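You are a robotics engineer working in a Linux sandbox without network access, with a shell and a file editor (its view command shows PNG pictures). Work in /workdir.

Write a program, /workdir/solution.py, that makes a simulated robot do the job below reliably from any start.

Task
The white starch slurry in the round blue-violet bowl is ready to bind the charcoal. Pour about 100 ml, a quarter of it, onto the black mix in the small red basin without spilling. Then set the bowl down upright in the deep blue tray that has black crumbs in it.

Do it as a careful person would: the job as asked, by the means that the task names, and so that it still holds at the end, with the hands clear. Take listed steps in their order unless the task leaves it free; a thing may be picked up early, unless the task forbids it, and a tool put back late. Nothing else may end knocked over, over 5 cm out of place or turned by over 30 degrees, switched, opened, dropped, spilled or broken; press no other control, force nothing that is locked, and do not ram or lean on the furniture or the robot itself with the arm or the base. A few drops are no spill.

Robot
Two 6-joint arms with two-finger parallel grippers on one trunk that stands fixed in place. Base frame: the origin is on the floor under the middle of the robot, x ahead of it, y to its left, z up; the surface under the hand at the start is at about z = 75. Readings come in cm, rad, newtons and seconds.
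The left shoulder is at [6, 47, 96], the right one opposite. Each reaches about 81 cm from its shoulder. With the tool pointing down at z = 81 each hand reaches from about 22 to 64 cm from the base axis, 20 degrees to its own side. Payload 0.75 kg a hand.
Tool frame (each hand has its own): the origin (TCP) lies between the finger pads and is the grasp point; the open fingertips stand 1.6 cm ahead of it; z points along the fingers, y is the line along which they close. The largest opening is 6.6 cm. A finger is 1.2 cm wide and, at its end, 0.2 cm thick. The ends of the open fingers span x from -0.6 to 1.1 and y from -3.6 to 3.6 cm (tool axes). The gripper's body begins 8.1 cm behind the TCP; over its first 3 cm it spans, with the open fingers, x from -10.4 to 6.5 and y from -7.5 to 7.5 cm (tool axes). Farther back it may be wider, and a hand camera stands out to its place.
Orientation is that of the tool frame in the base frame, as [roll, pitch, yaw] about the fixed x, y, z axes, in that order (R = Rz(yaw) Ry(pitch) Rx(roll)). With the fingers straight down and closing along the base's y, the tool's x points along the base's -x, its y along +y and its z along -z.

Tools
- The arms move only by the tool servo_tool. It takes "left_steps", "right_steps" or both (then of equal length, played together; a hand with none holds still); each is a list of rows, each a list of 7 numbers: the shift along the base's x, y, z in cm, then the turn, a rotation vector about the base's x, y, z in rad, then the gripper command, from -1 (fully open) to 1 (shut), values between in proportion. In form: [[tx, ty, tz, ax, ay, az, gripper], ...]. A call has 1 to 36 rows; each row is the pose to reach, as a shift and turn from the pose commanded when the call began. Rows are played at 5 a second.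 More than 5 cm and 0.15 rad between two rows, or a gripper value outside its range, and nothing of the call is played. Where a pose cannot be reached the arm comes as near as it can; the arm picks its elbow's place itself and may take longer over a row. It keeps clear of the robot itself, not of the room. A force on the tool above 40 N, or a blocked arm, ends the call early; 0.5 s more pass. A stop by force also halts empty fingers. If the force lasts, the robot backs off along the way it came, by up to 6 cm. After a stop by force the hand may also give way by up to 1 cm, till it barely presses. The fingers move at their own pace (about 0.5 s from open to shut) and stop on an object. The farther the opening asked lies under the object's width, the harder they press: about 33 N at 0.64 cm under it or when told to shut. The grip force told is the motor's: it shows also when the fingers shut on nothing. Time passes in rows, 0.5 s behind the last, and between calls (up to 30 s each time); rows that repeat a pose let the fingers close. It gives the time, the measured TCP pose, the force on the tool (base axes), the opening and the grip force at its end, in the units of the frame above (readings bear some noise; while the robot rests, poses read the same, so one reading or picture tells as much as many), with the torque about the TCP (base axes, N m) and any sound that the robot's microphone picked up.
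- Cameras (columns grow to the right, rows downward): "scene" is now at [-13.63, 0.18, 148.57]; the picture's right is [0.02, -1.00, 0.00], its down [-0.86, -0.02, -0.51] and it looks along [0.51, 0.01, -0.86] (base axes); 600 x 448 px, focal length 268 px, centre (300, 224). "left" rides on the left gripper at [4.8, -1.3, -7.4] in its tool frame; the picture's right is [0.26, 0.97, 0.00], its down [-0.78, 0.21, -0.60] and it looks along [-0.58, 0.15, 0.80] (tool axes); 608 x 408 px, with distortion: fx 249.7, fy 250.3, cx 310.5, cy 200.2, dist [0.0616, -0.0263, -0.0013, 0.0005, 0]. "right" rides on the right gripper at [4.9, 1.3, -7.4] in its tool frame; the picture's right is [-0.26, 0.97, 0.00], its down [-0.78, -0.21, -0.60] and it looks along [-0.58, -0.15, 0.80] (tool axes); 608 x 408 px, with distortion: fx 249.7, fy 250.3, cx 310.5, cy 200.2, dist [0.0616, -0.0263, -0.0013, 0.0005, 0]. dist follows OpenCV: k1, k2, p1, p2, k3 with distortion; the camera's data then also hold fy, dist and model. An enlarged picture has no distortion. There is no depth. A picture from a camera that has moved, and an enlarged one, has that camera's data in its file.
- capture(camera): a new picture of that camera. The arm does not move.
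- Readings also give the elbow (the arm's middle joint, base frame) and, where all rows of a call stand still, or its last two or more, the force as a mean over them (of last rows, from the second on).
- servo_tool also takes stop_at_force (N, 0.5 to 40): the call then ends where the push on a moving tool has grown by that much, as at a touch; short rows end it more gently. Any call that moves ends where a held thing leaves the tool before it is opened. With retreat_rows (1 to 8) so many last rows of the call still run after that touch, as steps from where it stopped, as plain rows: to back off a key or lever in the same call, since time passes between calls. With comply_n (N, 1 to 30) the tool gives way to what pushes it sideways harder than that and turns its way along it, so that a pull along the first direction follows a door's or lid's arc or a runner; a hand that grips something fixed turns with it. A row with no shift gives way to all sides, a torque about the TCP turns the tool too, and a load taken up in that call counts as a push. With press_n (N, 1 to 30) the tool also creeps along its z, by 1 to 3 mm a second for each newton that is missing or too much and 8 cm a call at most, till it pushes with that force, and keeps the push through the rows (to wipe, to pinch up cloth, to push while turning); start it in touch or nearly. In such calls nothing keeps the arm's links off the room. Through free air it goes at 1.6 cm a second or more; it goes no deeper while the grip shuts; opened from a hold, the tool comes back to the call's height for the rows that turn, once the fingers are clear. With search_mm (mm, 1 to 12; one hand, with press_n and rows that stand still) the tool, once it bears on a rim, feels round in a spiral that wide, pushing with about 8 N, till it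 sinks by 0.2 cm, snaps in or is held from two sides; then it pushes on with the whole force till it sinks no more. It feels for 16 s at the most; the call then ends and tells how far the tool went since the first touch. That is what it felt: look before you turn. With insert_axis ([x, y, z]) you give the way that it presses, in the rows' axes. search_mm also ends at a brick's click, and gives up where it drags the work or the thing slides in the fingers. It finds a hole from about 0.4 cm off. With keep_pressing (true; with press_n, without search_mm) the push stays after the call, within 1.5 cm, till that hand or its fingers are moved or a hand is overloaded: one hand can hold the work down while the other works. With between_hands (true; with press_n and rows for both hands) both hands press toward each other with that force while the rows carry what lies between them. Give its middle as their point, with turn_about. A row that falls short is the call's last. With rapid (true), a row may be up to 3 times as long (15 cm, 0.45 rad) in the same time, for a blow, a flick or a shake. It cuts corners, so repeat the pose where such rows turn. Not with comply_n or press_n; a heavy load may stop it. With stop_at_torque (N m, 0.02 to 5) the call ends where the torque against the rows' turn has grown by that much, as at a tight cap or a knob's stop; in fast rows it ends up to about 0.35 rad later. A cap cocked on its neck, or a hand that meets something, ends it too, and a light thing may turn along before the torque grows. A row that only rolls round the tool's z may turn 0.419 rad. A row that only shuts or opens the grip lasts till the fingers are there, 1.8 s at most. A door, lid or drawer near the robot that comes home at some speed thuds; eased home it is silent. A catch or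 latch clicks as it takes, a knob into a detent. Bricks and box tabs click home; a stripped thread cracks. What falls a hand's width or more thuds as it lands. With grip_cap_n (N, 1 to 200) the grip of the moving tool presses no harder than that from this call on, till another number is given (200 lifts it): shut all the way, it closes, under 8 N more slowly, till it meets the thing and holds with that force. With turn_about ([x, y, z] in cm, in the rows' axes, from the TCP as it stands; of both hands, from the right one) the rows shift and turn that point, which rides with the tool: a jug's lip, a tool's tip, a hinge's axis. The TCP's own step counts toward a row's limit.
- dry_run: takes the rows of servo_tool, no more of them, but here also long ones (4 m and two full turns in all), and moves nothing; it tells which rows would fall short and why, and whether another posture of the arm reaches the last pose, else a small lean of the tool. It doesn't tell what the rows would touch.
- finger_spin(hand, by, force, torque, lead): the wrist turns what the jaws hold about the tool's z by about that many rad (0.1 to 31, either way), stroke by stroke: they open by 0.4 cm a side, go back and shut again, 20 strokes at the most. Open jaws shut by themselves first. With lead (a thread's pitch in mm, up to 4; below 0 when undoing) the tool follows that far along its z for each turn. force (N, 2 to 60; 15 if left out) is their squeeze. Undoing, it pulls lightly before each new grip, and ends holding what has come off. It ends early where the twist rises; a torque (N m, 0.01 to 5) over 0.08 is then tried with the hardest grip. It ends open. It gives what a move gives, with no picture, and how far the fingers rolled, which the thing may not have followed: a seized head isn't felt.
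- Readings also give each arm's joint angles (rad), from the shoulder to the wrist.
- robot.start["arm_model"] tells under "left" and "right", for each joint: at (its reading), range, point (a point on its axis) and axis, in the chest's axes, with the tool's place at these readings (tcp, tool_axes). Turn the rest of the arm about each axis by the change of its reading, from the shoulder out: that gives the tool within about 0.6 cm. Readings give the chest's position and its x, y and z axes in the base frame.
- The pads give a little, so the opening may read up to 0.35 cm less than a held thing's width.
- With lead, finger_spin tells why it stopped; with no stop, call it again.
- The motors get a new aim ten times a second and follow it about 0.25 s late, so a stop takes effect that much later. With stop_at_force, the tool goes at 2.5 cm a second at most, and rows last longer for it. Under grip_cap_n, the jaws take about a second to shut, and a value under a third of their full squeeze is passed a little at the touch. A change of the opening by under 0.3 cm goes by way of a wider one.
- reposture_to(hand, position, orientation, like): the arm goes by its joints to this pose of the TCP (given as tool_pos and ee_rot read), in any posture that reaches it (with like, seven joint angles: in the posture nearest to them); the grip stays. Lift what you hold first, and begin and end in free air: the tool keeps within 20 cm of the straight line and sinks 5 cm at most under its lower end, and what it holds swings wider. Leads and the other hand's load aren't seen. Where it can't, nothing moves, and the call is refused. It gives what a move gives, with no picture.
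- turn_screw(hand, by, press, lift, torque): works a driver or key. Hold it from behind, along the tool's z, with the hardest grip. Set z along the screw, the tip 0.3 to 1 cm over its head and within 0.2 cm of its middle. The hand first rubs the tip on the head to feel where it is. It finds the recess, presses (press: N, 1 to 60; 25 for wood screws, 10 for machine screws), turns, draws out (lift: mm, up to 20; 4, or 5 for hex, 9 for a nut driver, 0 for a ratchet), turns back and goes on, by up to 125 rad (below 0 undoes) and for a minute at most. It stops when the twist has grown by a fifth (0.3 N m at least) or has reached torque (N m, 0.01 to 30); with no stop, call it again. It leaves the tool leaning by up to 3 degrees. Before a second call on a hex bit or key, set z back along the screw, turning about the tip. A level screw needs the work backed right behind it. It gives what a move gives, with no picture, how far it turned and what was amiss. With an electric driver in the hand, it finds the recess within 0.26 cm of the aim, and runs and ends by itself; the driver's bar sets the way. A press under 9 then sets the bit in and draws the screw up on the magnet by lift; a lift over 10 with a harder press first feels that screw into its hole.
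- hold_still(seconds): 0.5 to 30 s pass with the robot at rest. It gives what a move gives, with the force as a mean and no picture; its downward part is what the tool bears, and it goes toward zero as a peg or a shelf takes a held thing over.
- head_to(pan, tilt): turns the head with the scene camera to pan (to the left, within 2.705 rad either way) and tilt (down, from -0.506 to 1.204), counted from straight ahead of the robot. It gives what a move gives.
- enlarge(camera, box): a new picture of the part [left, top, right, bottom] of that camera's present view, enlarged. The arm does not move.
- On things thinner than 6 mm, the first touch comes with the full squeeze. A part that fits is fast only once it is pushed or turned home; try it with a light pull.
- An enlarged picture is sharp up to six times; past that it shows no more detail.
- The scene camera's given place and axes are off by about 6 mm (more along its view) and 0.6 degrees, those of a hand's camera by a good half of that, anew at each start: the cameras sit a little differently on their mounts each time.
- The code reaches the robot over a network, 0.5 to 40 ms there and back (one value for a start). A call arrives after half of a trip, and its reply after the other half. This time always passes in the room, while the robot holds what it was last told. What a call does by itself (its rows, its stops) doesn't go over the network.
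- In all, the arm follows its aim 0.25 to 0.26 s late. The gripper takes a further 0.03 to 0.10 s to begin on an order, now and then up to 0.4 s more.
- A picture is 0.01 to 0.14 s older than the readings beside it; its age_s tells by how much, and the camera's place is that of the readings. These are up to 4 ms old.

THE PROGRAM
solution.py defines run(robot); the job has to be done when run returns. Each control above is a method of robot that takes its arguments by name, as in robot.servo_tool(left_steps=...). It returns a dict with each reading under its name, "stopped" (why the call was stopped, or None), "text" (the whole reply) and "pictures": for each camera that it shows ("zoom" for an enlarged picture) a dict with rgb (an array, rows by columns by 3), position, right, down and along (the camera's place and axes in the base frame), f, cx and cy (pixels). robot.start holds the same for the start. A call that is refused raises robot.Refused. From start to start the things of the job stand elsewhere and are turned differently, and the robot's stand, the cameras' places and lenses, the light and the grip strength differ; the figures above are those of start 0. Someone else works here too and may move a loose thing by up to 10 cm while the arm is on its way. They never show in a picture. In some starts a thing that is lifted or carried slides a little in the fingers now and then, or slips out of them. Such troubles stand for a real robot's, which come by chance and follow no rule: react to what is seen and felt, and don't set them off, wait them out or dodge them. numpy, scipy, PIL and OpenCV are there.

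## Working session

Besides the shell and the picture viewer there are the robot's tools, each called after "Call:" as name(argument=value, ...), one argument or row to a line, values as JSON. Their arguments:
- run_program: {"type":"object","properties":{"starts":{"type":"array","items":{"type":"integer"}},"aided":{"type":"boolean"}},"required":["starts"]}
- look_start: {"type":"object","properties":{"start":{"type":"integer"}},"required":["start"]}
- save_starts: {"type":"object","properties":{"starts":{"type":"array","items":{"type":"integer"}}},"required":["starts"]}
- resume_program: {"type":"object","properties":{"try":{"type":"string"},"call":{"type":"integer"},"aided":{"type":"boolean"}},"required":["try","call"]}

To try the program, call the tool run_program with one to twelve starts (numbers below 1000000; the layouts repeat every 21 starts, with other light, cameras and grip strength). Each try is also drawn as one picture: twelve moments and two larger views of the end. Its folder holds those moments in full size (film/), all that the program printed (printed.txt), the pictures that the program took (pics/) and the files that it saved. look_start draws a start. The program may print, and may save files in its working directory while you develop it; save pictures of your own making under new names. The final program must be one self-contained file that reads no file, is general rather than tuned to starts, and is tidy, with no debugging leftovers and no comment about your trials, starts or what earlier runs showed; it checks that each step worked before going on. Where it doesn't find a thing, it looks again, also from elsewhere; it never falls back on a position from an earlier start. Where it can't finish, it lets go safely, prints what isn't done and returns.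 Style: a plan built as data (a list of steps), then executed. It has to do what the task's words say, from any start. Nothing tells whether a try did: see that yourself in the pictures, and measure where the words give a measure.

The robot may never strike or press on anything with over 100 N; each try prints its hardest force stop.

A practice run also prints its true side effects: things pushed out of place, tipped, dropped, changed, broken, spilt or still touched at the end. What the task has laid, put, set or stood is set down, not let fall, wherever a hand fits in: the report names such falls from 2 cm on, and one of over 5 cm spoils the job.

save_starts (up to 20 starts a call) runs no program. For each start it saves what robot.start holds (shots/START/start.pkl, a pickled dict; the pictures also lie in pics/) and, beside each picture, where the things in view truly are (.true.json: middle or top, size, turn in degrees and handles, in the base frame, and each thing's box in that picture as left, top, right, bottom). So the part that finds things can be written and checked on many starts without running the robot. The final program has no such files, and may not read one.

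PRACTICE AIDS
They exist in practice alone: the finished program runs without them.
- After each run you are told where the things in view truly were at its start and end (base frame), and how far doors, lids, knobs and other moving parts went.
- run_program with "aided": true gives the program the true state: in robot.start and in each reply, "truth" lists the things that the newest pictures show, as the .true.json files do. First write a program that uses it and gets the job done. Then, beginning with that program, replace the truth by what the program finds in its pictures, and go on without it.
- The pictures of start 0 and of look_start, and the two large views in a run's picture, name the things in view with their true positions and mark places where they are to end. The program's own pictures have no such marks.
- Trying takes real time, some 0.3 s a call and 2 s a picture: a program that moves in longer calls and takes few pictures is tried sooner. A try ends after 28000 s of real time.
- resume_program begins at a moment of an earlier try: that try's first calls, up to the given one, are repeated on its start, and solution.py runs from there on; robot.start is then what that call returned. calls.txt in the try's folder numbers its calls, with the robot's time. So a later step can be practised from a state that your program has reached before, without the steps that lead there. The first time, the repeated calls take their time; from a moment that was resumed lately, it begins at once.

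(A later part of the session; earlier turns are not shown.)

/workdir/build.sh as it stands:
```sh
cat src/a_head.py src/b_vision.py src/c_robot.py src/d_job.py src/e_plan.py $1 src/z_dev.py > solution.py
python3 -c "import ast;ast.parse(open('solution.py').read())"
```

```bash
cd /workdir && cat src/d_job.py
```

```text
# ---------------------------------------------------------------- the job

FULL_ML, DOSE_ML, SHORT_ML = 400.0, 100.0, 12.0
HANDS = {"left": FINGERS_DOWN, "right": FINGERS_DOWN @ turn("z", 180)}
# Tool poses in the bowl's frame: deep on the wall with the fingers along it, and where the hand looks from.
GRIPS = {side: frame([0, 8.6, -5.0], turn("x", -20) @ hand) for side, hand in HANDS.items()}
LOOKOUTS = {side: frame([0, 13.0, 5.5], turn("x", -25) @ hand) for side, hand in HANDS.items()}
AJAR, RELEASE = 4.6, 3.2                          # finger openings on the way to the rim and off it
HOLDING_WIDTH = (0.15, 1.6)
CARRY_HEIGHT, POUR_HEIGHT = 11.5, 10.5            # of the bowl's foot above the table: it clears the basin
EASY_REACH = 60.0                                 # a bowl this near to a shoulder can be lifted
POUR_HEAD, POUR_SECONDS = 0.06, 8.0               # the slurry stands this high over the lip when it stops running
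HEAD_POSES = [(0.0, 0.9), (0.3, 0.8), (-0.3, 0.8), (0.0, 1.15)]

Pour = namedtuple("Pour", "aim way")


def back(pose, distance):
    """A tool pose drawn back along the fingers."""
    return pose @ frame([0, 0, -distance])


def raised(pose, height):
    return frame(height * UP) @ pose


def apart(a, b):
    """Level distance between points."""
    return np.linalg.norm((np.asarray(a) - b)[..., :2], axis=-1)


def upright(centre, way, height=0.0):
    """The bowl standing level with its foot this far above the table, gripped on the side `way`."""
    return facing([centre[0], centre[1], TABLE + RIM_HEIGHT + height], UP, way)


def foot_height(bowl):
    """How far the bowl's lowest point is above the table."""
    tilt = np.radians(tilt_of(bowl))
    return bowl[2, 3] - RIM_HEIGHT * np.cos(tilt) - FOOT_RADIUS * np.sin(tilt) - TABLE


def tipped(basin, pour, tilt):
    """The bowl tilted over the basin; from upright over its middle, the lip draws back to the aim."""
    rotation = facing(basin[:3, 3], UP, pour.way)[:3, :3] @ turn("x", tilt)
    lip, foot = np.array([0, -RIM_RADIUS - RIM_TUBE, 0]), np.array([0, -FOOT_RADIUS, -RIM_HEIGHT])
    centre = basin[:3, 3] + pour.aim + pour.way * (1.5 - 0.25 * max(30 - tilt, 0)) - rotation @ lip
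    centre[2] = TABLE + np.interp(tilt, [0, 35], [CARRY_HEIGHT, POUR_HEIGHT]) - (rotation @ foot)[2]
    return frame(centre, rotation)


def brimming_tilt(volume):
    """The tilt at which the bowl keeps just this much."""
    tilts = np.arange(70.0, 30.0, -0.5)
    kept = [slurry_volume(t, RIM_TUBE + POUR_HEAD - RIM_RADIUS * np.sin(np.radians(t))) for t in tilts]
    return float(np.interp(volume, kept, tilts))


def hand_points(opening):
    """Points on the fingers' backs and the gripper's body, in the tool frame."""
    fingers = [[x, side * (opening / 2 + thick), z] for side in (1, -1) for x in (-1, 1)
               for thick, z in ((0.3, 1.6), (1.2, 0), (2.1, -1.5), (3, -3), (3.7, -4.5), (3.7, -6.5))]
    body = [[x, y, -8.1] for x in np.linspace(-10.4, 6.5, 8) for y in np.linspace(-7.5, 7.5, 7)]
    return np.array(fingers + body)


def rim_gap(points, outline, pose):
    rim = place(pose, outline.points)
    return np.linalg.norm(points[:, None] - rim[None], axis=-1).min() - outline.tube


class Job:
    """What is known of the table, and the steps that work on it."""

    def __init__(self, robot):
        self.body = Body(robot)
        self.bowl = self.basin = self.tray = self.pipe = None
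        self.rest = None                    # where the bowl last stood
        self.arm = None                     # the arm that is at the bowl
        self.grip = None                    # its tool's pose in the bowl's frame, while it holds the bowl
        self.pinch = None                   # the fingers' width and force on the bowl's wall
        self.pour = None                    # how the bowl is tipped over the basin
        self.level = self.full = None       # the newest and the first reading of the slurry's level, in ml
        self.poured = self.spilt = 0.0
        self.pours, self.steepest, self.unread = 0, 0.0, False

    # ---- looking

    def survey(self):
        """With the hands out of the way, find all things and read the slurry's level."""
        self.park()
        for pan, tilt in HEAD_POSES:
            self.body.robot.head_to(pan=pan, tilt=tilt)
            missing = [name for name, find in (("bowl", self.find_bowl), ("basin", self.find_basin),
                                               ("tray", self.find_tray)) if not find()]
            if not missing and (self.in_tray() or self.take_stock()):
                return
        raise Trouble("not found: " + ", ".join(missing or ["the slurry's level"]))

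    def find_bowl(self):
        """Find the bowl standing upright. At the first sight, its rim also trues up the scene camera."""
        guess = spot_bowl(self.body.overview())
        if guess.seen < 0.3:
            return False
        view = self.body.close_up(guess.pose[:3, 3] - UP, 11.5)
        bowl, seen = track_bowl(view, guess.pose)
        if seen < 0.7 or tilt_of(bowl) > 12:
            return False
        self.level = measure_slurry(view, bowl)
        if self.bowl is None:
            true = upright(bowl[:3, 3], bowl[:3, 1])
            note("mount", np.degrees(bowl[:2, 2]), true[2, 3] - bowl[2, 3])
            self.body.mount, bowl = np.linalg.inv(view.camera) @ true @ np.linalg.inv(bowl) @ view.camera, true
        self.bowl, self.rest = bowl, bowl[:3, 3]
        note("level", self.level, bowl[:3, 3], tilt_of(bowl))
        return True

    def take_stock(self):
        """Book what is newly missing from the bowl: as poured after a pour, else as spilt."""
        if self.level is None:
            return False
        self.full = self.full or self.level
        missing = self.full - self.level - self.poured - self.spilt
        if self.unread:
            self.poured += missing
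        elif missing > 2 * SHORT_ML:
            self.spilt += missing
        self.unread = False
        note("stock", self.poured, self.spilt, "steepest", self.steepest)
        return True

    def find_basin(self):
        guess = spot_basin(self.body.overview())
        return guess.seen > 0.45 and self.check_basin(guess.pose)

    def check_basin(self, guess):
        basin, seen = track_basin(self.body.close_up(guess[:3, 3], 12), guess)
        note("basin", basin[:3, 3], seen)
        if seen > 0.4:
            self.basin = basin
        return seen > 0.4

    def find_tray(self):
        guess = spot_tray(self.body.overview())
        return guess.seen > 0.35 and self.check_tray(guess.pose)

    def check_tray(self, guess):
        """Fit the tray near a guess. The pipe, where it is hidden, keeps its place in the tray."""
        view = self.body.close_up(guess[:3, 3], 21)
        tray, seen = track_tray(view, guess)
        if seen < 0.35:
            note("tray unseen", seen)
            return False
        if self.tray is not None and tray[:3, 0] @ self.tray[:3, 0] < 0:
            tray = tray @ frame(rotation=turn("z", 180))
        pipe = spot_pipe(view, tray)
        note("tray", tray[:3, 3], seen, "pipe", pipe.pose[:3, 3], pipe.seen)
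        if pipe.seen > 0.35:
            self.pipe = pipe.pose[:3, 3]
        elif self.pipe is not None:
            self.pipe = place(tray @ np.linalg.inv(self.tray), self.pipe)
        self.tray = tray
        return True

    def check_bowl_stayed(self):
        bowl, seen = track_bowl(self.body.close_up(self.rest, 14), self.bowl)
        note("stayed", bowl[:3, 3] - self.rest, seen)
        if seen < 0.45 or apart(bowl[:3, 3], self.rest) > 0.7:
            raise Trouble("the bowl is no longer where it stood")

    def holding(self):
        return self.grip is not None and HOLDING_WIDTH[0] < self.arm.width < HOLDING_WIDTH[1]

    def held_bowl(self):
        """Where the bowl is by the arm's readings."""
        if not self.holding():
            raise Trouble("the fingers do not hold the rim")
        return self.arm.pose @ np.linalg.inv(self.grip)

    def see_held_bowl(self):
        """Measure where the bowl is, and with that how it lies in the hand."""
        guess = self.held_bowl()
        bowl, seen = search_bowl(self.body.close_up(guess[:3, 3], 14), guess)
        if seen < 0.45:
            self.bowl = guess
            raise Trouble("the bowl is not to be seen in the hand")
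        self.bowl = facing(bowl[:3, 3], bowl[:3, 2], guess[:3, 1])
        self.grip = np.linalg.inv(self.bowl) @ self.arm.pose
        note("held", self.bowl[:3, 3], "tilt", tilt_of(self.bowl), "seen", seen, "grip", self.grip[:3, 3], np.degrees(difference(GRIPS[self.arm.side], self.grip)[1][:2]), "w", self.arm.width, "F", self.arm.push)

    def check_hold(self):
        """See and feel that the bowl has not shifted in the fingers since the last look."""
        before, (width, squeeze) = self.grip, self.pinch
        self.see_held_bowl()
        shift, spin = difference(before, self.grip)
        if shift[2] > 1.4 or np.degrees(np.linalg.norm(spin)) > 7 or self.arm.width > width + 0.15:
            self.pinch = self.arm.width, squeeze
            raise Trouble("the bowl has slid in the fingers")
        if self.arm.squeeze < 0.5 * squeeze:
            raise Trouble("the grip has gone slack")

    def in_tray(self):
        middle = place(np.linalg.inv(self.tray), self.bowl[:3, 3])
        return box_distance(middle, TRAY_FLOOR_HALF, 2.0) < 1.5 - FOOT_RADIUS and tilt_of(self.bowl) < 4

    # ---- choosing

    def hand_room(self, tool, opening):
        """Least gap between the hand and the other things, at the rim and on the way there."""
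        points = np.vstack([place(back(tool, d), hand_points(opening)) for d in (0, 2, 4)])
        gaps = [rim_gap(points, BASIN_RIM, self.basin), rim_gap(points, TRAY_RIM, self.tray)]
        if self.pipe is not None:
            gaps.append(np.hypot(np.maximum(apart(points, self.pipe) - PIPE_RADIUS, 0),
                                 np.maximum(points[:, 2] - self.pipe[2], 0)).min())
        return min(gaps)

    def stance_cost(self, arm, bowl, opening):
        """How awkward it is to hold the bowl at this place; inf if it can't be done."""
        tool = bowl @ GRIPS[arm.side]
        room = self.hand_room(tool, opening)
        angles = arm.posture(tool) if room > 0.8 else None
        path = None if angles is None else arm.trace([tool, back(tool, 10), raised(tool, 15)], angles)
        if path is None:
            return np.inf
        elbow, wrist = np.min(path, axis=0)[[2, 4]]
        to_camera = unit((self.body.scene["position"] - bowl[:3, 3]) * [1, 1, 0])
        return (2 * max(3 - room, 0) + 25 * max(1.1 - elbow, 0) ** 2 + 6 * max(0.55 - wrist, 0) + 0.5 * abs(angles[3])
                + max(abs(angles[5]) - 1.2, 0) + 3 * max(bowl[:3, 1] @ to_camera, 0) ** 2
                + np.clip(arm.burden(angles, bowl) - MOST_BURDEN + 1.5, 0, 2) ** 2)

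    def ways(self, arm, centre, opening, floor=0.0):
        """The sides that the bowl can be held by at this place, the best first."""
        ways = [heading(a) for a in range(0, 360, 10)]
        costs = np.array([self.stance_cost(arm, upright(centre, way, floor), opening) for way in ways])
        note("ways", [(10 * int(k), round(float(costs[k]), 2)) for k in np.argsort(costs)[:3]])
        return [ways[k] for k in np.argsort(costs) if costs[k] < np.inf]

    def pour_cost(self, pour):
        """How awkward it is to pour this way; tipping across the scene camera's view is best, if the arm allows."""
        bowls = [tipped(self.basin, pour, tilt) for tilt in (0, 15, 30, 48)]
        first = self.arm.posture(bowls[0] @ self.grip)
        path = None if first is None else self.arm.trace([bowl @ self.grip for bowl in bowls], first)
        if path is None:
            return np.inf
        elbow, wrist = np.min(path, axis=0)[[2, 4]]
        burden = max(map(self.arm.burden, path, bowls))
        to_camera = unit((self.body.scene["position"] - self.basin[:3, 3]) * [1, 1, 0])
        note_cost.append((elbow, wrist, burden))
        return (2 * max(pour.way @ to_camera + 0.4, 0) ** 2 + 0.1 * pour.aim @ pour.aim + 40 * max(1.15 - elbow, 0) ** 2
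                + 6 * max(0.5 - wrist, 0) + max(burden - MOST_BURDEN + 1.5, 0) ** 2)

    def choose_pour(self):
        pours = [Pour(short * self.arm.homeward(self.basin), heading(bearing))
                 for short in (0.5, 1.5, 2.5) for bearing in range(90, 171, 10)]
        best = min(pours, key=self.pour_cost)
        if self.pour_cost(best) == np.inf:
            raise Trouble("the basin is out of reach for pouring")
        note("pour way", np.linalg.norm(best.aim).round(1), np.degrees(np.arctan2(best.way[1], best.way[0])).round(), np.round(note_cost[-1], 2))
        return best

    def table_room(self, spots):
        """Gaps between the bowl at these places and the basin or the tray."""
        tray = box_distance(place(np.linalg.inv(self.tray), spots), TRAY_HALF, TRAY_CORNER)
        return np.minimum(apart(spots, self.basin[:3, 3]) - BASIN_RADIUS, tray) - RIM_RADIUS

    def table_spot(self, sliding=False):
        """A free place that both arms can lift from, not far from where the bowl stood."""
        self.find_basin()
        self.find_tray()
        spots = np.array([[x, y, self.rest[2]] for x in np.arange(33, 60.0) for y in np.arange(-20, 30.0)])
        reach = np.max([apart(spots, arm.shoulder) for arm in self.body.arms.values()], axis=0)
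        cost = (apart(spots, self.rest) + 10 * np.maximum(3.5 - self.table_room(spots), 0)
                + 3 * np.maximum(reach - EASY_REACH, 0))
        if sliding:
            room = self.table_room(np.linspace(self.rest, spots, 10))
            cost += 100 * np.maximum(np.minimum(room[0], 1.5) - room.min(axis=0), 0)
        return spots[np.argmin(cost)], 0.0

    def landing(self):
        """The place where the bowl can be let down from here without being carried on; None if there is none."""
        centre, way = self.bowl[:3, 3], self.bowl[:3, 1]
        if self.table_room(centre) > 1 and self.hand_room(upright(centre, way) @ GRIPS[self.arm.side], RELEASE) > 0.8:
            return centre
        return self.rest if apart(centre, self.rest) < 5 else None

    def tray_spot(self):
        """The place in the tray that leaves the bowl most room between the walls and the pipe."""
        if not (self.find_tray() or self.check_tray(self.tray)):
            raise Trouble("the tray is not to be seen")
        local = np.array([[x, y, 0] for x in np.arange(-10, 10.01, 0.1) for y in np.arange(-5, 5.01, 0.1)])
        spots = place(self.tray, local)
        room = -box_distance(local, TRAY_FLOOR_HALF, 2.0) - FOOT_RADIUS
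        if self.pipe is not None:
            room = np.minimum(room, apart(spots, self.pipe) - PIPE_RADIUS - RIM_RADIUS - RIM_TUBE)
        best = np.argmax(room - 0.02 * np.linalg.norm(local, axis=1))
        if room[best] < 0:
            raise Trouble("there is no room for the bowl in the tray")
        note("spot", spots[best], local[best], room[best])
        return spots[best], self.tray[2, 3] - TRAY_HEIGHT + TRAY_FLOOR - TABLE

    # ---- taking and carrying

    def park(self):
        goals = {arm: arm.posture(frame([16, 62 * arm.sign, 106], FINGERS_DOWN)) for arm in self.body.arms.values()}
        goals = {arm: goal for arm, goal in goals.items() if np.abs(goal - arm.angles).max() > 0.15}
        if goals:
            self.body.swing(goals)

    def take(self, side):
        """Bring the open fingers over the rim, line them up by the hand's camera and shut them."""
        arm, body, grip = self.body.arms[side], self.body, GRIPS[side]
        ways = self.ways(arm, self.rest, AJAR)
        if not ways:
            raise Trouble(f"the {side} hand can't get at the bowl")
        bowl = facing(self.rest, UP, ways[0])
        self.arm, arm.opening = arm, WIDEST
        body.swing({arm: arm.posture(raised(back(bowl @ grip, 5), 12))})
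        body.move(arm, bowl @ LOOKOUTS[side], 10)
        self.check_bowl_stayed()
        near, seen = track_bowl(body.hand_view(arm), bowl, 4.5)
        note("hand sees", near[:3, 3] - bowl[:3, 3], np.degrees(near[:2, 2]), seen)
        if seen < 0.25 or tilt_of(near) > 12:
            raise Trouble("the hand's camera does not find the bowl")
        tool = facing(near[:3, 3], near[:3, 2], ways[0]) @ grip
        arm.opening = AJAR
        body.move(arm, back(tool, 8.2), 8)
        self.check_bowl_stayed()
        body.move(arm, tool, 5)
        body.move(arm, tool, 5)
        body.set_fingers(arm, 2.0, 0, 0)
        self.grip, self.pinch = grip, (arm.width, arm.squeeze)
        self.see_held_bowl()
        if arm.width > 0.7 or tilt_of(self.bowl) > 6:
            raise Trouble("the fingers sit badly on the wall")

    def draw_near(self):
        """A bowl that stands too far out for the shoulder to lift is first drawn nearer along the table."""
        note("burden", self.arm.burden(self.arm.angles, self.bowl))
        if self.arm.burden(self.arm.angles, self.bowl) < MOST_BURDEN - 0.3:
            return
        centre = self.table_spot(sliding=True)[0]
        for way in self.ways(self.arm, centre, 0):
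            tools = [bowl @ GRIPS[self.arm.side] for bowl in line(self.bowl, upright(centre, way), 10)]
            if min(self.hand_room(tool, 0) for tool in tools) > 0.8 and self.arm.trace(tools, self.arm.angles):
                self.carry(upright(centre, way, 0.3), 3)
                self.rest = upright(self.bowl[:3, 3], way)[:3, 3]
                return
        raise Trouble("there is no free way to draw the bowl nearer")

    def lift(self):
        self.arm.load = place(np.linalg.inv(GRIPS[self.arm.side]), -7 * UP)
        self.rise(2.5)

    def rise(self, height):
        """Go straight up, with the bowl level, until its foot is seen to be at this height."""
        for _ in range(4):
            if foot_height(self.bowl) > height - 1.0:
                return
            self.carry(upright(self.bowl[:3, 3], self.bowl[:3, 1], height), 8)
        raise Trouble("the bowl does not come up")

    def carry(self, goal, speed):
        """Move the held bowl straight to a pose, in short legs with a check of the hold after each."""
        start = self.held_bowl()
        shift, spin = difference(start, goal)
        legs = int(max(np.linalg.norm(shift) / 8, shift[2] / 2.5, np.degrees(np.linalg.norm(spin)) / 20) + 0.8) or 1
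        for share in np.linspace(0, 1, legs + 1)[1:]:
            bowls = line(self.held_bowl(), blend(start, goal, share), speed)
            self.body.follow(self.arm, [bowl @ self.grip for bowl in bowls])
            self.check_hold()

    def carry_over(self, centre, ways):
        """Rise above the things on the way, then go level to a place, by the first of the sides that the arm can."""
        passing, height = np.linspace(self.bowl[:3, 3], centre, 30), TRAY_HEIGHT + 3
        if apart(passing, self.basin[:3, 3]).min() < RIM_RADIUS + BASIN_RADIUS + 10:
            height = CARRY_HEIGHT
        if self.pipe is not None and apart(passing, self.pipe).min() < RIM_RADIUS + PIPE_RADIUS + 3:
            height = PIPE_TOP + 2.5
        self.rise(height)
        for way in ways:
            goal = upright(centre, way, height)
            if self.arm.trace([bowl @ self.grip for bowl in line(self.bowl, goal, 10)], self.arm.angles):
                return self.carry(goal, 7)
        raise Trouble(f"the {self.arm.side} arm can't carry the bowl there")

    def touch_down(self):
        """Sink in small steps until the hand is felt to bear on the standing bowl."""
        arm, idle = self.arm, 0
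        for _ in range(20):
            height = arm.pose[2, 3]
            self.body.move(arm, raised(arm.pose, -0.6), 4)
            idle = idle + 1 if height - arm.pose[2, 3] < 0.25 else 0
            note("sink", height - arm.pose[2, 3], arm.push)
            if arm.push > 9 or idle == 2 or not self.holding():
                return
        raise Trouble("the bowl does not come to stand")

    def set_down(self, spot):
        """Take the bowl over the place that `spot` finds and let it down by stages, setting it right at each."""
        for _ in range(4):
            centre, floor = spot()
            if apart(self.held_bowl()[:3, 3], centre) < 2.5:
                break
            self.carry_over(centre, self.ways(self.arm, centre, RELEASE, floor))
        else:
            raise Trouble("the bowl does not get over its place")
        way = self.bowl[:3, 1]
        for height in (7.0, 3.5, 1.5):
            for _ in range(3 * (foot_height(self.bowl) > floor + height - 0.7)):
                self.carry(upright(centre, way, floor + height), 5)
                if apart(self.bowl[:3, 3], centre) < 0.25 + 0.1 * height:
                    break
        self.touch_down()
        self.see_held_bowl()
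        if foot_height(self.bowl) > floor + 1.3 or tilt_of(self.bowl) > 5:
            raise Trouble("the bowl has come down on something")

    def put_on_table(self):
        self.set_down(self.table_spot)

    def put_in_tray(self):
        self.set_down(self.tray_spot)

    def let_go(self):
        """Open the fingers and draw them up off the rim."""
        arm, self.arm, self.grip = self.arm, None, None
        arm.load = None
        self.body.set_fingers(arm, max(arm.opening, 1.6), max(arm.opening, RELEASE))
        if arm.pose[2, 3] < TABLE + 16:
            self.body.move(arm, back(arm.pose, 10), 6)
        if arm.pose[2, 3] < TABLE + 20:
            self.body.move(arm, frame((TABLE + 22 - arm.pose[2, 3]) * (UP + 0.5 * arm.homeward(arm.pose))) @ arm.pose, 12)

    def lower(self):
        """Let the bowl down at once, however it hangs: briskly while even its rim would be clear, then by feel."""
        shift = (self.landing() - self.bowl[:3, 3]) * [1, 1, 0] + min(TABLE + RIM_HEIGHT + 1 - self.arm.pose[2, 3], 0) * UP
        self.body.move(self.arm, frame(shift) @ self.arm.pose, 10)
        self.touch_down()

    def retreat(self):
        """Without the cameras: bring the bowl level and high over where it last stood."""
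        here = self.held_bowl()
        height = max(here[2, 3] - TABLE - RIM_HEIGHT, CARRY_HEIGHT + 1.5)
        for centre in (here[:3, 3], self.rest):
            self.bowl = upright(centre, here[:3, 1], height)
            self.body.move(self.arm, self.bowl @ self.grip, 6)

    # ---- pouring

    def tip(self, tilt, rate):
        """Tilt the bowl over the basin at a rate in degrees a second, from wherever it now is."""
        first = tilt_of(self.held_bowl())
        for end in np.linspace(first, tilt, int(abs(tilt - first) / 17) + 2)[1:]:
            start = tilt_of(self.held_bowl())
            shift, spin = difference(tipped(self.basin, self.pour, start) @ self.grip, self.arm.pose)
            tools = []
            for share in ease(max(5 * abs(end - start) / rate, np.linalg.norm(shift)) + 2):
                tool = tipped(self.basin, self.pour, start + share * (end - start)) @ self.grip
                tools.append(frame(tool[:3, 3] + (1 - share) * shift,
                                   Rotation.from_rotvec((1 - share) * spin).as_matrix() @ tool[:3, :3]))
            self.body.follow(self.arm, tools)
            self.check_hold()

    def bring_to_basin(self):
        """Go by the last sight of the basin; the arm may be hiding it now."""
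        self.find_basin()
        pour = self.choose_pour()
        self.carry_over(tipped(self.basin, pour, 0)[:3, 3], [pour.way])
        self.pour = pour

    def aim_lip(self):
        """Tilt to just short of running over, with the lip seen to be over the mix."""
        self.tip(28, 12)
        ready = brimming_tilt(FULL_ML - self.poured - self.spilt) - 3
        for _ in range(5):
            before = self.basin
            if not (self.check_basin(before) or self.find_basin()):
                raise Trouble("the basin is not to be seen under the bowl")
            if apart(self.basin[:3, 3], before[:3, 3]) > 2:
                self.pour = self.choose_pour()
                self.tip(28, 6)
            elif (tilt_of(self.bowl) < ready - 3
                  or apart(self.bowl[:3, 3], tipped(self.basin, self.pour, tilt_of(self.bowl))[:3, 3]) > 1):
                self.tip(ready, 6)
            else:
                return
        raise Trouble("the lip does not get over the mix")

    def dose(self):
        """Tilt until the bowl can keep only what is to stay in it, and let the rest run."""
        goal = brimming_tilt(FULL_ML - self.spilt - DOSE_ML)
        if self.poured > SHORT_ML:
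            goal += min(self.steepest - brimming_tilt(FULL_ML - self.spilt - self.poured), 1.0)
        note("goal", goal)
        self.pours, self.unread, waited = self.pours + 1, True, 0
        self.tip(goal - 1.5, 2)
        for _ in range(20):
            tilt = tilt_of(self.bowl)
            self.steepest = max(self.steepest, tilt)
            if waited >= POUR_SECONDS or tilt > goal + 0.7:
                break
            if tilt < goal - 0.2:
                self.tip(tilt + 0.65 * (goal - tilt), 1)
            else:
                self.body.wait(1.0)
                waited += 1.5
                self.check_hold()

    def right_bowl(self):
        """Tilt back till the flow stops, let the last drops fall, and bring the bowl level."""
        if self.pour is not None:
            if tilt_of(self.held_bowl()) > 34:
                self.tip(32, 10)
                self.body.wait(1.5)
            self.tip(0, 12)
        self.pour = None
```

```bash
cd /workdir && sh build.sh && ls && cat ev.py | head -40
```

```text
__pycache__
an1.py
basins.pkl
build.sh
cal1.py
cal2.py
dev.py
ev.py
fit1.py
fit2.py
fit3.py
fit4.py
lm.py
m.png
m0.png
m1.png
mm.py
mont.py
pics
plot.py
pm.py
runs
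shots
sim.py
solution.py
src
src_v1
src_v2
start0
tab.py
tb.py
tb2.py
tl.py
tv.py
tv2.py
tv3.py
vis.py
x_depth.py
x_slip.py
import pickle,sys,glob,numpy as np
exec(''.join(open(f'src/{f}.py').read() for f in ('a_head','b_vision','c_robot')))
for r in sorted(glob.glob('runs/0%s*/joints.pkl'%sys.argv[1])):
    D=pickle.load(open(r,'rb')); arms={s:Arm(D['start'],s) for s in('left','right')}; seg=[]; out=[]
    def flush():
        if len(seg)>1:
            z0=seg[0]['z']; ev=''
            for a,b in zip(seg,seg[1:]):
                if abs(b['w']-a['w'])>.07 or b['ff']<.7*seg[0]['ff']: ev+=' [#%d +%.1fs h %.1f->%.1f w %.2f->%.2f ff %.0f]'%(b['n'],b['t']-seg[0]['t'],a['z']-z0,b['z']-z0,a['w'],b['w'],b['ff'])
            out.append('  %s ff %.0f w %.2f held %.0fs maxh %.0f%s'%(seg[0]['side'][0],seg[0]['ff'],seg[0]['w'],seg[-1]['t']-seg[0]['t'],max(s['z'] for s in seg)-z0,ev))
        seg.clear()
    for j in D['J']:
        if j['opening']>0: flush(); continue
        j['z']=arms[j['side']].forward(j['q'])[0][2,3]; seg.append(j)
    flush()
    if any('[' in o for o in out): print(r[5:-11]); print('\n'.join(o[:230] for o in out))
```

Call:
run_program(
  starts=[3,9,17,15,8,0,5,12],
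  aided=true,
)

```text
start 3: the program ran to its end; ended at 206 s after 168 calls; force stops 0; side effects: none; picture: runs/018_start3/film.png
truly, at the start (base frame, cm): purple mixing bowl middle [52.0, -3.0, 80.1], turned 90.0 degrees; red basin middle [56.4, 20.8, 79.1], turned 73.0 degrees; blue tray top [44.5, -35.1, 75.4], turned 167.0 degrees; steel pipe mould middle [50.5, -37.0, 81.2], turned -91.0 degrees; deep blue tray middle [44.5, -35.1, 78.0], turned 167.0 degrees
truly, at the end (base frame, cm): purple mixing bowl middle [37.4, -30.2, 80.5], turned 70.0 degrees; red basin middle [56.4, 20.8, 79.1], turned 73.0 degrees; blue tray top [44.5, -35.1, 75.4], turned 167.0 degrees; low brown carton middle [48.3, 62.5, 79.7], turned 90.0 degrees
Done: about 110 ml poured, and the bowl stands in the tray.

start 9: the program ran to its end; ended at 217 s after 177 calls; force stops 0; side effects: none; picture: runs/018_start9/film.png
truly, at the start (base frame, cm): purple mixing bowl middle [42.4, 8.3, 80.1], turned 114.0 degrees; red basin middle [53.8, 39.9, 79.1], turned -14.0 degrees; blue tray top [45.3, -33.8, 75.4], turned 53.0 degrees; steel pipe mould middle [41.2, -38.6, 81.2], turned 156.0 degrees; deep blue tray middle [45.3, -33.8, 78.0], turned 53.0 degrees
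truly, at the end (base frame, cm): purple mixing bowl middle [53.2, -29.3, 80.5], turned 132.0 degrees; red basin middle [53.8, 39.9, 79.1], turned -14.0 degrees; blue tray top [45.3, -33.8, 75.4], turned 53.0 degrees; steel pipe mould middle [41.2, -38.6, 81.2], turned 156.0 degrees
Done: about 109 ml poured, and the bowl stands in the tray.

start 17: the program ran to its end; ended at 222 s after 178 calls; force stops 0; side effects: none; picture: runs/018_start17/film.png
truly, at the start (base frame, cm): purple mixing bowl middle [47.0, -3.0, 80.1], turned 90.0 degrees; red basin middle [48.0, 21.4, 79.1], turned -9.0 degrees; blue tray top [48.4, -40.4, 75.4], turned 118.0 degrees; deep blue tray middle [48.4, -40.4, 78.0], turned 118.0 degrees; steel pipe mould middle [50.9, -46.2, 81.2], turned -140.0 degrees
truly, at the end (base frame, cm): purple mixing bowl middle [46.9, -32.3, 80.5], turned 73.0 degrees; red basin middle [48.0, 21.4, 79.1], turned -9.0 degrees; blue tray top [48.4, -40.4, 75.4], turned 118.0 degrees; low brown carton middle [43.3, 62.5, 79.7], turned 90.0 degrees
Done: about 95 ml poured, and the bowl stands in the tray.

start 15: the program ran to its end; ended at 211 s after 170 calls; force stops 0; side effects: none; picture: runs/018_start15/film.png
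truly, at the start (base frame, cm): purple mixing bowl middle [49.2, -0.7, 80.1], turned -2.0 degrees; red basin middle [53.5, 23.2, 79.1], turned 4.0 degrees; blue tray top [39.3, -37.7, 75.4], turned 96.0 degrees; deep blue tray middle [39.3, -37.7, 78.0], turned 96.0 degrees; steel pipe mould middle [39.5, -44.0, 81.2], turned -162.0 degrees
truly, at the end (base frame, cm): purple mixing bowl middle [41.9, -29.6, 80.5], turned 29.0 degrees; red basin middle [53.5, 23.2, 79.1], turned 4.0 degrees; blue tray top [39.3, -37.7, 75.4], turned 96.0 degrees; steel pipe mould middle [39.5, -44.0, 81.2], turned -162.0 degrees; low brown carton middle [48.3, 62.5, 79.7], turned 90.0 degrees; deep blue tray middle [39.3, -37.7, 78.0], turned 96.0 degrees
Done: about 104 ml poured, and the bowl stands in the tray.

start 8: the program ran to its end; ended at 209 s after 170 calls; force stops 0; side effects: none; picture: runs/018_start8/film.png
truly, at the start (base frame, cm): purple mixing bowl middle [49.7, 2.5, 80.1], turned 97.0 degrees; red basin middle [58.4, 28.0, 79.1], turned 92.0 degrees; blue tray top [51.7, -32.5, 75.4], turned -97.0 degrees; steel pipe mould middle [53.0, -26.3, 81.2], turned 5.0 degrees
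truly, at the end (base frame, cm): purple mixing bowl middle [47.2, -40.1, 80.5], turned 136.0 degrees; red basin middle [58.4, 28.0, 79.1], turned 92.0 degrees; blue tray top [51.7, -32.5, 75.4], turned -97.0 degrees; low brown carton middle [48.3, 67.5, 79.7], turned 90.0 degrees
Done: about 99 ml poured, and the bowl stands in the tray.

start 0: the program ran to its end; ended at 259 s after 196 calls; force stops 0; side effects: none; picture: runs/018_start0/film.png
truly, at the start (base frame, cm): purple mixing bowl middle [33.8, 11.3, 80.1], turned -174.0 degrees; red basin middle [50.7, 35.3, 79.1], turned -10.0 degrees; blue tray top [38.9, -30.4, 75.4], turned 99.0 degrees; deep blue tray middle [38.9, -30.4, 78.0], turned 99.0 degrees; steel pipe mould middle [39.5, -36.7, 81.2], turned -158.0 degrees
truly, at the end (base frame, cm): purple mixing bowl middle [41.0, -22.0, 80.5], turned -104.0 degrees; red basin middle [50.7, 35.3, 79.1], turned -10.0 degrees; blue tray top [38.9, -30.4, 75.4], turned 99.0 degrees; steel pipe mould middle [39.5, -36.7, 81.2], turned -158.0 degrees; low brown carton middle [43.3, 77.5, 79.7], turned 90.0 degrees
Could not lift the bowl: the bowl has slid in the fingers.
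Done: about 99 ml poured, and the bowl stands in the tray.

start 5: the program ran to its end; ended at 204 s after 168 calls; force stops 0; side effects: none; picture: runs/018_start5/film.png
truly, at the start (base frame, cm): purple mixing bowl middle [43.6, 6.4, 80.1], turned 92.0 degrees; red basin middle [53.0, 29.6, 79.1], turned -6.0 degrees; blue tray top [43.1, -32.0, 75.4], turned -161.0 degrees; steel pipe mould middle [49.2, -30.4, 81.2], turned -59.0 degrees; deep blue tray middle [43.1, -32.0, 78.0], turned -161.0 degrees
truly, at the end (base frame, cm): purple mixing bowl middle [34.2, -31.3, 80.5], turned 46.0 degrees; red basin middle [53.0, 29.6, 79.1], turned -6.0 degrees; blue tray top [43.1, -32.0, 75.4], turned -161.0 degrees; low brown carton middle [43.3, 72.5, 79.7], turned 90.0 degrees
Done: about 108 ml poured, and the bowl stands in the tray.

start 12: the program ran to its end; ended at 437 s after 340 calls; force stops 0; side effects: none; picture: runs/018_start12/film.png
truly, at the start (base frame, cm): purple mixing bowl middle [38.0, 1.6, 80.1], turned 110.0 degrees; red basin middle [59.7, 30.7, 79.1], turned 106.0 degrees; blue tray top [48.7, -42.8, 75.4], turned 166.0 degrees; deep blue tray middle [48.7, -42.8, 78.0], turned 166.0 degrees
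truly, at the end (base frame, cm): purple mixing bowl middle [41.7, -37.3, 80.5], turned 92.0 degrees; red basin middle [59.7, 30.7, 79.1], turned 106.0 degrees; blue tray top [48.7, -42.8, 75.4], turned 166.0 degrees; low brown carton middle [48.3, 67.5, 79.7], turned 90.0 degrees
Could not carry the bowl to the basin: the bowl has slid in the fingers.
Could not lift the bowl: the bowl has slid in the fingers.
Done: about 108 ml poured, and the bowl stands in the tray.
```

```bash
cd /workdir && python3 ev.py 18; for s in 0 12; do echo "--- $s"; grep -n -B3 -A12 TROUBLE runs/018_start$s/notes.txt | cut -c1-200; done
```

```text
018_start12
  l ff 32 w 0.48 held 16s maxh 7 [#25 +3.9s h 3.0->6.4 w 0.46->0.97 ff 32]
  l ff 32 w 0.47 held 83s maxh 23
  l ff 32 w 0.35 held 10s maxh 4 [#161 +1.8s h 0.0->3.9 w 0.35->0.44 ff 32]
  l ff 32 w 0.49 held 82s maxh 23
  r ff 32 w 0.33 held 35s maxh 16
--- 0
79- 157.1 #122 burden 16.67
80- 157.1 #122 == lift the bowl
81- 159.0 #124 held [34.62, 7.93,85.18] tilt 3.68 seen 0.8 grip [ 1.  , 9.1 ,-3.06] [-2.73, 6.55] w 0.52 F -10.6 || true [34.2, 7.5, 80.6] tilt 4
82: 159.0 #124 TROUBLE the bowl has slid in the fingers
83- 159.0 #124 == lower the bowl
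84- 162.1 #126 sink 0.11 2.8 || true [34.4, 7.8, 80.5] tilt 3
85- 163.7 #127 sink 0.23 5.6 || true [34.5, 8.1, 80.4] tilt 2
86- 163.7 #127 == let go
87- 171.1 #130 == look over the table
88- 183.1 #135 level 294.07 [34.94, 8.31,84.8 ] 0.04 || true [34.6, 8.2, 80.1] tilt 0
89- 183.1 #137 basin [50.76,35.29,82.8 ] 0.78
90- 183.1 #139 tray [ 39.61,-30.33, 80.23] 0.72 pipe [ 40.31,-36.73, 86.73] 0.69
91- 183.1 #139 stock 98.71 0. steepest 45.78
92- 183.1 #139 == grip the bowl with the right hand
93- 183.1 #139 ways [(260, 1.12), (250, 1.28), (270, 1.58)]
94- 197.3 #143 stayed [ 0.04, 0.01,-0.06] 0.96
--- 12
18-  36.0 #24 basin [60.14,23.74,82.8 ] 0.17
19-  36.0 #24 pour way 0.5 110. [ 1.09, 1.12,16.56]
20-  38.1 #26 held [39.46,-0.41,85.28] tilt 6.53 seen 0.79 grip [-1.  ,10.75,-1.1 ] [-4.08,-2.98] w 0.97 F -13.2 || true [38.7, 0.4, 80.9] tilt 6
21:  38.1 #26 TROUBLE the bowl has slid in the fingers
22-  38.1 #26 == lower the bowl
23-  41.4 #28 sink -0.12 2.8 || true [39.1, 0.2, 81.0] tilt 7
24-  42.9 #29 sink 0.34 5.1 || true [39.3, -0.1, 80.8] tilt 6
25-  44.4 #30 sink 0.49 5.2 || true [39.4, -0.3, 80.7] tilt 4
26-  45.9 #31 sink 0.56 5.5 || true [39.5, -0.6, 80.4] tilt 3
27-  47.5 #32 sink 0.43 6.4 || true [39.7, -0.8, 80.3] tilt 1
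28-  49.0 #33 sink 0.32 8.9 || true [39.8, -1.1, 80.1] tilt 0
29-  50.5 #34 sink -0.02 15.3 || true [40.0, -1.3, 80.1] tilt 0
30-  50.5 #34 == let go
31-  57.6 #37 == look over the table
32-  68.1 #42 level 400.69 [40.21,-0.62,84.84] 0.33 || true [39.8, -0.3, 80.1] tilt 0
33-  68.1 #44 basin [60.09,30.12,82.8 ] 0.78
--
108- 215.0 #160 burden 16.41
109- 215.0 #160 == lift the bowl
110- 216.8 #162 held [40.32,-1.58,85.17] tilt 4.68 seen 0.77 grip [-1.34, 9.75,-3.03] [-1.91,-2.08] w 0.44 F -9.9 || true [39.8, -0.9, 80.7] tilt 5
111: 216.8 #162 TROUBLE the bowl has slid in the fingers
112- 216.8 #162 == lower the bowl
113- 219.9 #164 sink 0.26 3.4 || true [39.8, -1.0, 80.6] tilt 4
114- 221.4 #165 sink 0.06 5.1 || true [39.9, -1.2, 80.6] tilt 4
115- 222.9 #166 sink 0.29 7.1 || true [40.0, -1.5, 80.5] tilt 3
116- 224.5 #167 sink 0.25 9.3 || true [40.1, -1.8, 80.4] tilt 2
117- 224.5 #167 == let go
118- 232.0 #170 == look over the table
119- 242.7 #175 level 306.84 [40.42,-1.83,84.85] 0.27 || true [40.1, -1.5, 80.1] tilt 0
120- 242.7 #177 basin [60.13,30.14,82.8 ] 0.73
121- 242.7 #179 tray [ 48.82,-43.35, 80.27] 0.81 pipe [ 54.92,-45.35, 86.77] 0.93
122- 242.7 #179 stock 87.28 0. steepest 45.77
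123- 242.7 #179 == grip the bowl with the left hand
```

```bash
cd /workdir && for s in 3 9 17 15 8 0 5 12; do echo "--- $s"; grep -E "goal|stock|level" runs/018_start$s/notes.txt | cut -c1-110; done; ls runs/018_start3 runs/018_start3/film; cat runs/018_start3/printed.txt
```

```text
--- 3
  11.8 #5 level 402.5 [52.08,-2.75,84.78] 0. || true [52.0, -3.0, 80.1] tilt 0
  11.8 #9 stock 0. 0. steepest 0.
  67.8 #52 goal 45.66
 135.8 #107 level 292.52 [42.19, 1.02,84.91] 0.2 || true [42.1, 0.8, 80.1] tilt 0
 135.8 #111 stock 109.97 0. steepest 46.09
 205.4 #164 level 274.01 [ 37.26,-29.73, 85.73] 0.58 || true [37.4, -30.2, 80.5] tilt 0
--- 9
  12.5 #5 level 393.65 [43.01, 6.38,84.78] 0. || true [42.4, 8.3, 80.1] tilt 0
  12.5 #9 stock 0. 0. steepest 0.
  65.5 #50 goal 45.66
 142.1 #115 level 284.19 [38.49, 3.74,84.87] 0.13 || true [37.9, 5.6, 80.1] tilt 0
 142.1 #119 stock 109.46 0. steepest 46.04
 216.7 #173 level 293.02 [ 53.14,-31.17, 85.39] 0.27 || true [53.2, -29.3, 80.5] tilt 0
--- 17
  12.5 #5 level 397.11 [45.56,-1.39,84.78] 0. || true [47.0, -3.0, 80.1] tilt 0
  12.5 #9 stock 0. 0. steepest 0.
  70.4 #52 goal 45.66
 146.8 #116 level 302.51 [41.64, 0.85,84.82] 0.19 || true [43.1, -0.7, 80.1] tilt 0
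 146.8 #120 stock 94.59 0. steepest 45.66
 221.5 #174 level 288.9 [ 45.58,-30.56, 85.32] 0.82 || true [46.9, -32.3, 80.5] tilt 0
--- 15
  11.9 #5 level 400.54 [49.69,-0.53,84.78] 0. || true [49.2, -0.7, 80.1] tilt 0
  11.9 #9 stock 0. 0. steepest 0.
  68.8 #52 goal 45.66
 140.3 #111 level 296.35 [42.23, 0.82,84.85] 0.06 || true [41.7, 0.6, 80.1] tilt 0
 140.3 #115 stock 104.19 0. steepest 45.91
 210.3 #166 level 296.32 [ 42.22,-29.33, 85.36] 0.27 || true [41.9, -29.6, 80.5] tilt 0
--- 8
  12.2 #5 level 405.9 [49.13, 2.9 ,84.78] 0. || true [49.7, 2.5, 80.1] tilt 0
  12.2 #9 stock 0. 0. steepest 0.
  62.8 #47 goal 45.66
 135.2 #108 level 306.57 [40.61, 1.98,84.77] 0.17 || true [41.1, 1.6, 80.1] tilt 0
 135.2 #112 stock 99.33 0. steepest 45.75
 208.3 #166 level 283.68 [ 46.78,-39.41, 85.6 ] 0.63 || true [47.2, -40.1, 80.5] tilt 0
--- 0
  12.4 #5 level 392.66 [34.18,11.39,84.78] 0. || true [33.8, 11.3, 80.1] tilt 0
  12.4 #9 stock 0. 0. steepest 0.
  63.5 #48 goal 45.66
 133.4 #107 level 293.96 [33.68, 6.25,84.84] 0.08 || true [33.3, 6.2, 80.1] tilt 0
 133.4 #111 stock 98.71 0. steepest 45.78
 183.1 #135 level 294.07 [34.94, 8.31,84.8 ] 0.04 || true [34.6, 8.2, 80.1] tilt 0
 183.1 #139 stock 98.71 0. steepest 45.78
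 257.9 #192 level 293.58 [ 41.26,-21.83, 85.34] 0.31 || true [41.0, -22.0, 80.5] tilt 0
--- 5
  11.8 #5 level 401.85 [42.76, 5.66,84.78] 0. || true [43.6, 6.4, 80.1] tilt 0
  11.8 #9 stock 0. 0. steepest 0.
  61.9 #47 goal 45.66
 131.2 #106 level 294.02 [39.53, 1.88,84.78] 0.13 || true [40.4, 2.6, 80.1] tilt 0
 131.2 #110 stock 107.82 0. steepest 45.81
 203.8 #164 level 277.32 [ 33.37,-31.87, 85.53] 1.09 || true [34.2, -31.3, 80.5] tilt 0
--- 12
  11.7 #5 level 393.52 [38.43, 1.34,84.78] 0. || true [38.0, 1.6, 80.1] tilt 0
  11.7 #9 stock 0. 0. steepest 0.
  68.1 #42 level 400.69 [40.21,-0.62,84.84] 0.33 || true [39.8, -0.3, 80.1] tilt 0
  68.1 #46 stock 0. 0. steepest 0.
 121.0 #86 goal 45.66
 192.2 #145 level 306.25 [39.74,-0.92,84.85] 0.23 || true [39.4, -0.6, 80.1] tilt 0
 192.2 #149 stock 87.28 0. steepest 45.77
 242.7 #175 level 306.84 [40.42,-1.83,84.85] 0.27 || true [40.1, -1.5, 80.1] tilt 0
 242.7 #179 stock 87.28 0. steepest 45.77
 296.7 #219 goal 46.35
 366.2 #279 level 285.59 [39.69,-1.81,84.86] 0.22 || true [39.4, -1.5, 80.1] tilt 0
 366.2 #283 stock 107.93 0. steepest 46.46
 436.4 #336 level 276.97 [ 41.21,-37.19, 85.8 ] 0.65 || true [41.7, -37.3, 80.5] tilt 0
runs/018_start3:
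calls.txt
film
film.png
joints.pkl
notes.txt
pics
pics.pkl
printed.txt
solution.py

runs/018_start3/film:
00_0s.png
01_12s.png
02_35s.png
03_44s.png
04_65s.png
05_92s.png
06_105s.png
07_132s.png
08_144s.png
09_169s.png
10_204s.png
11_206s.png
Done: about 110 ml poured, and the bowl stands in the tray.
```

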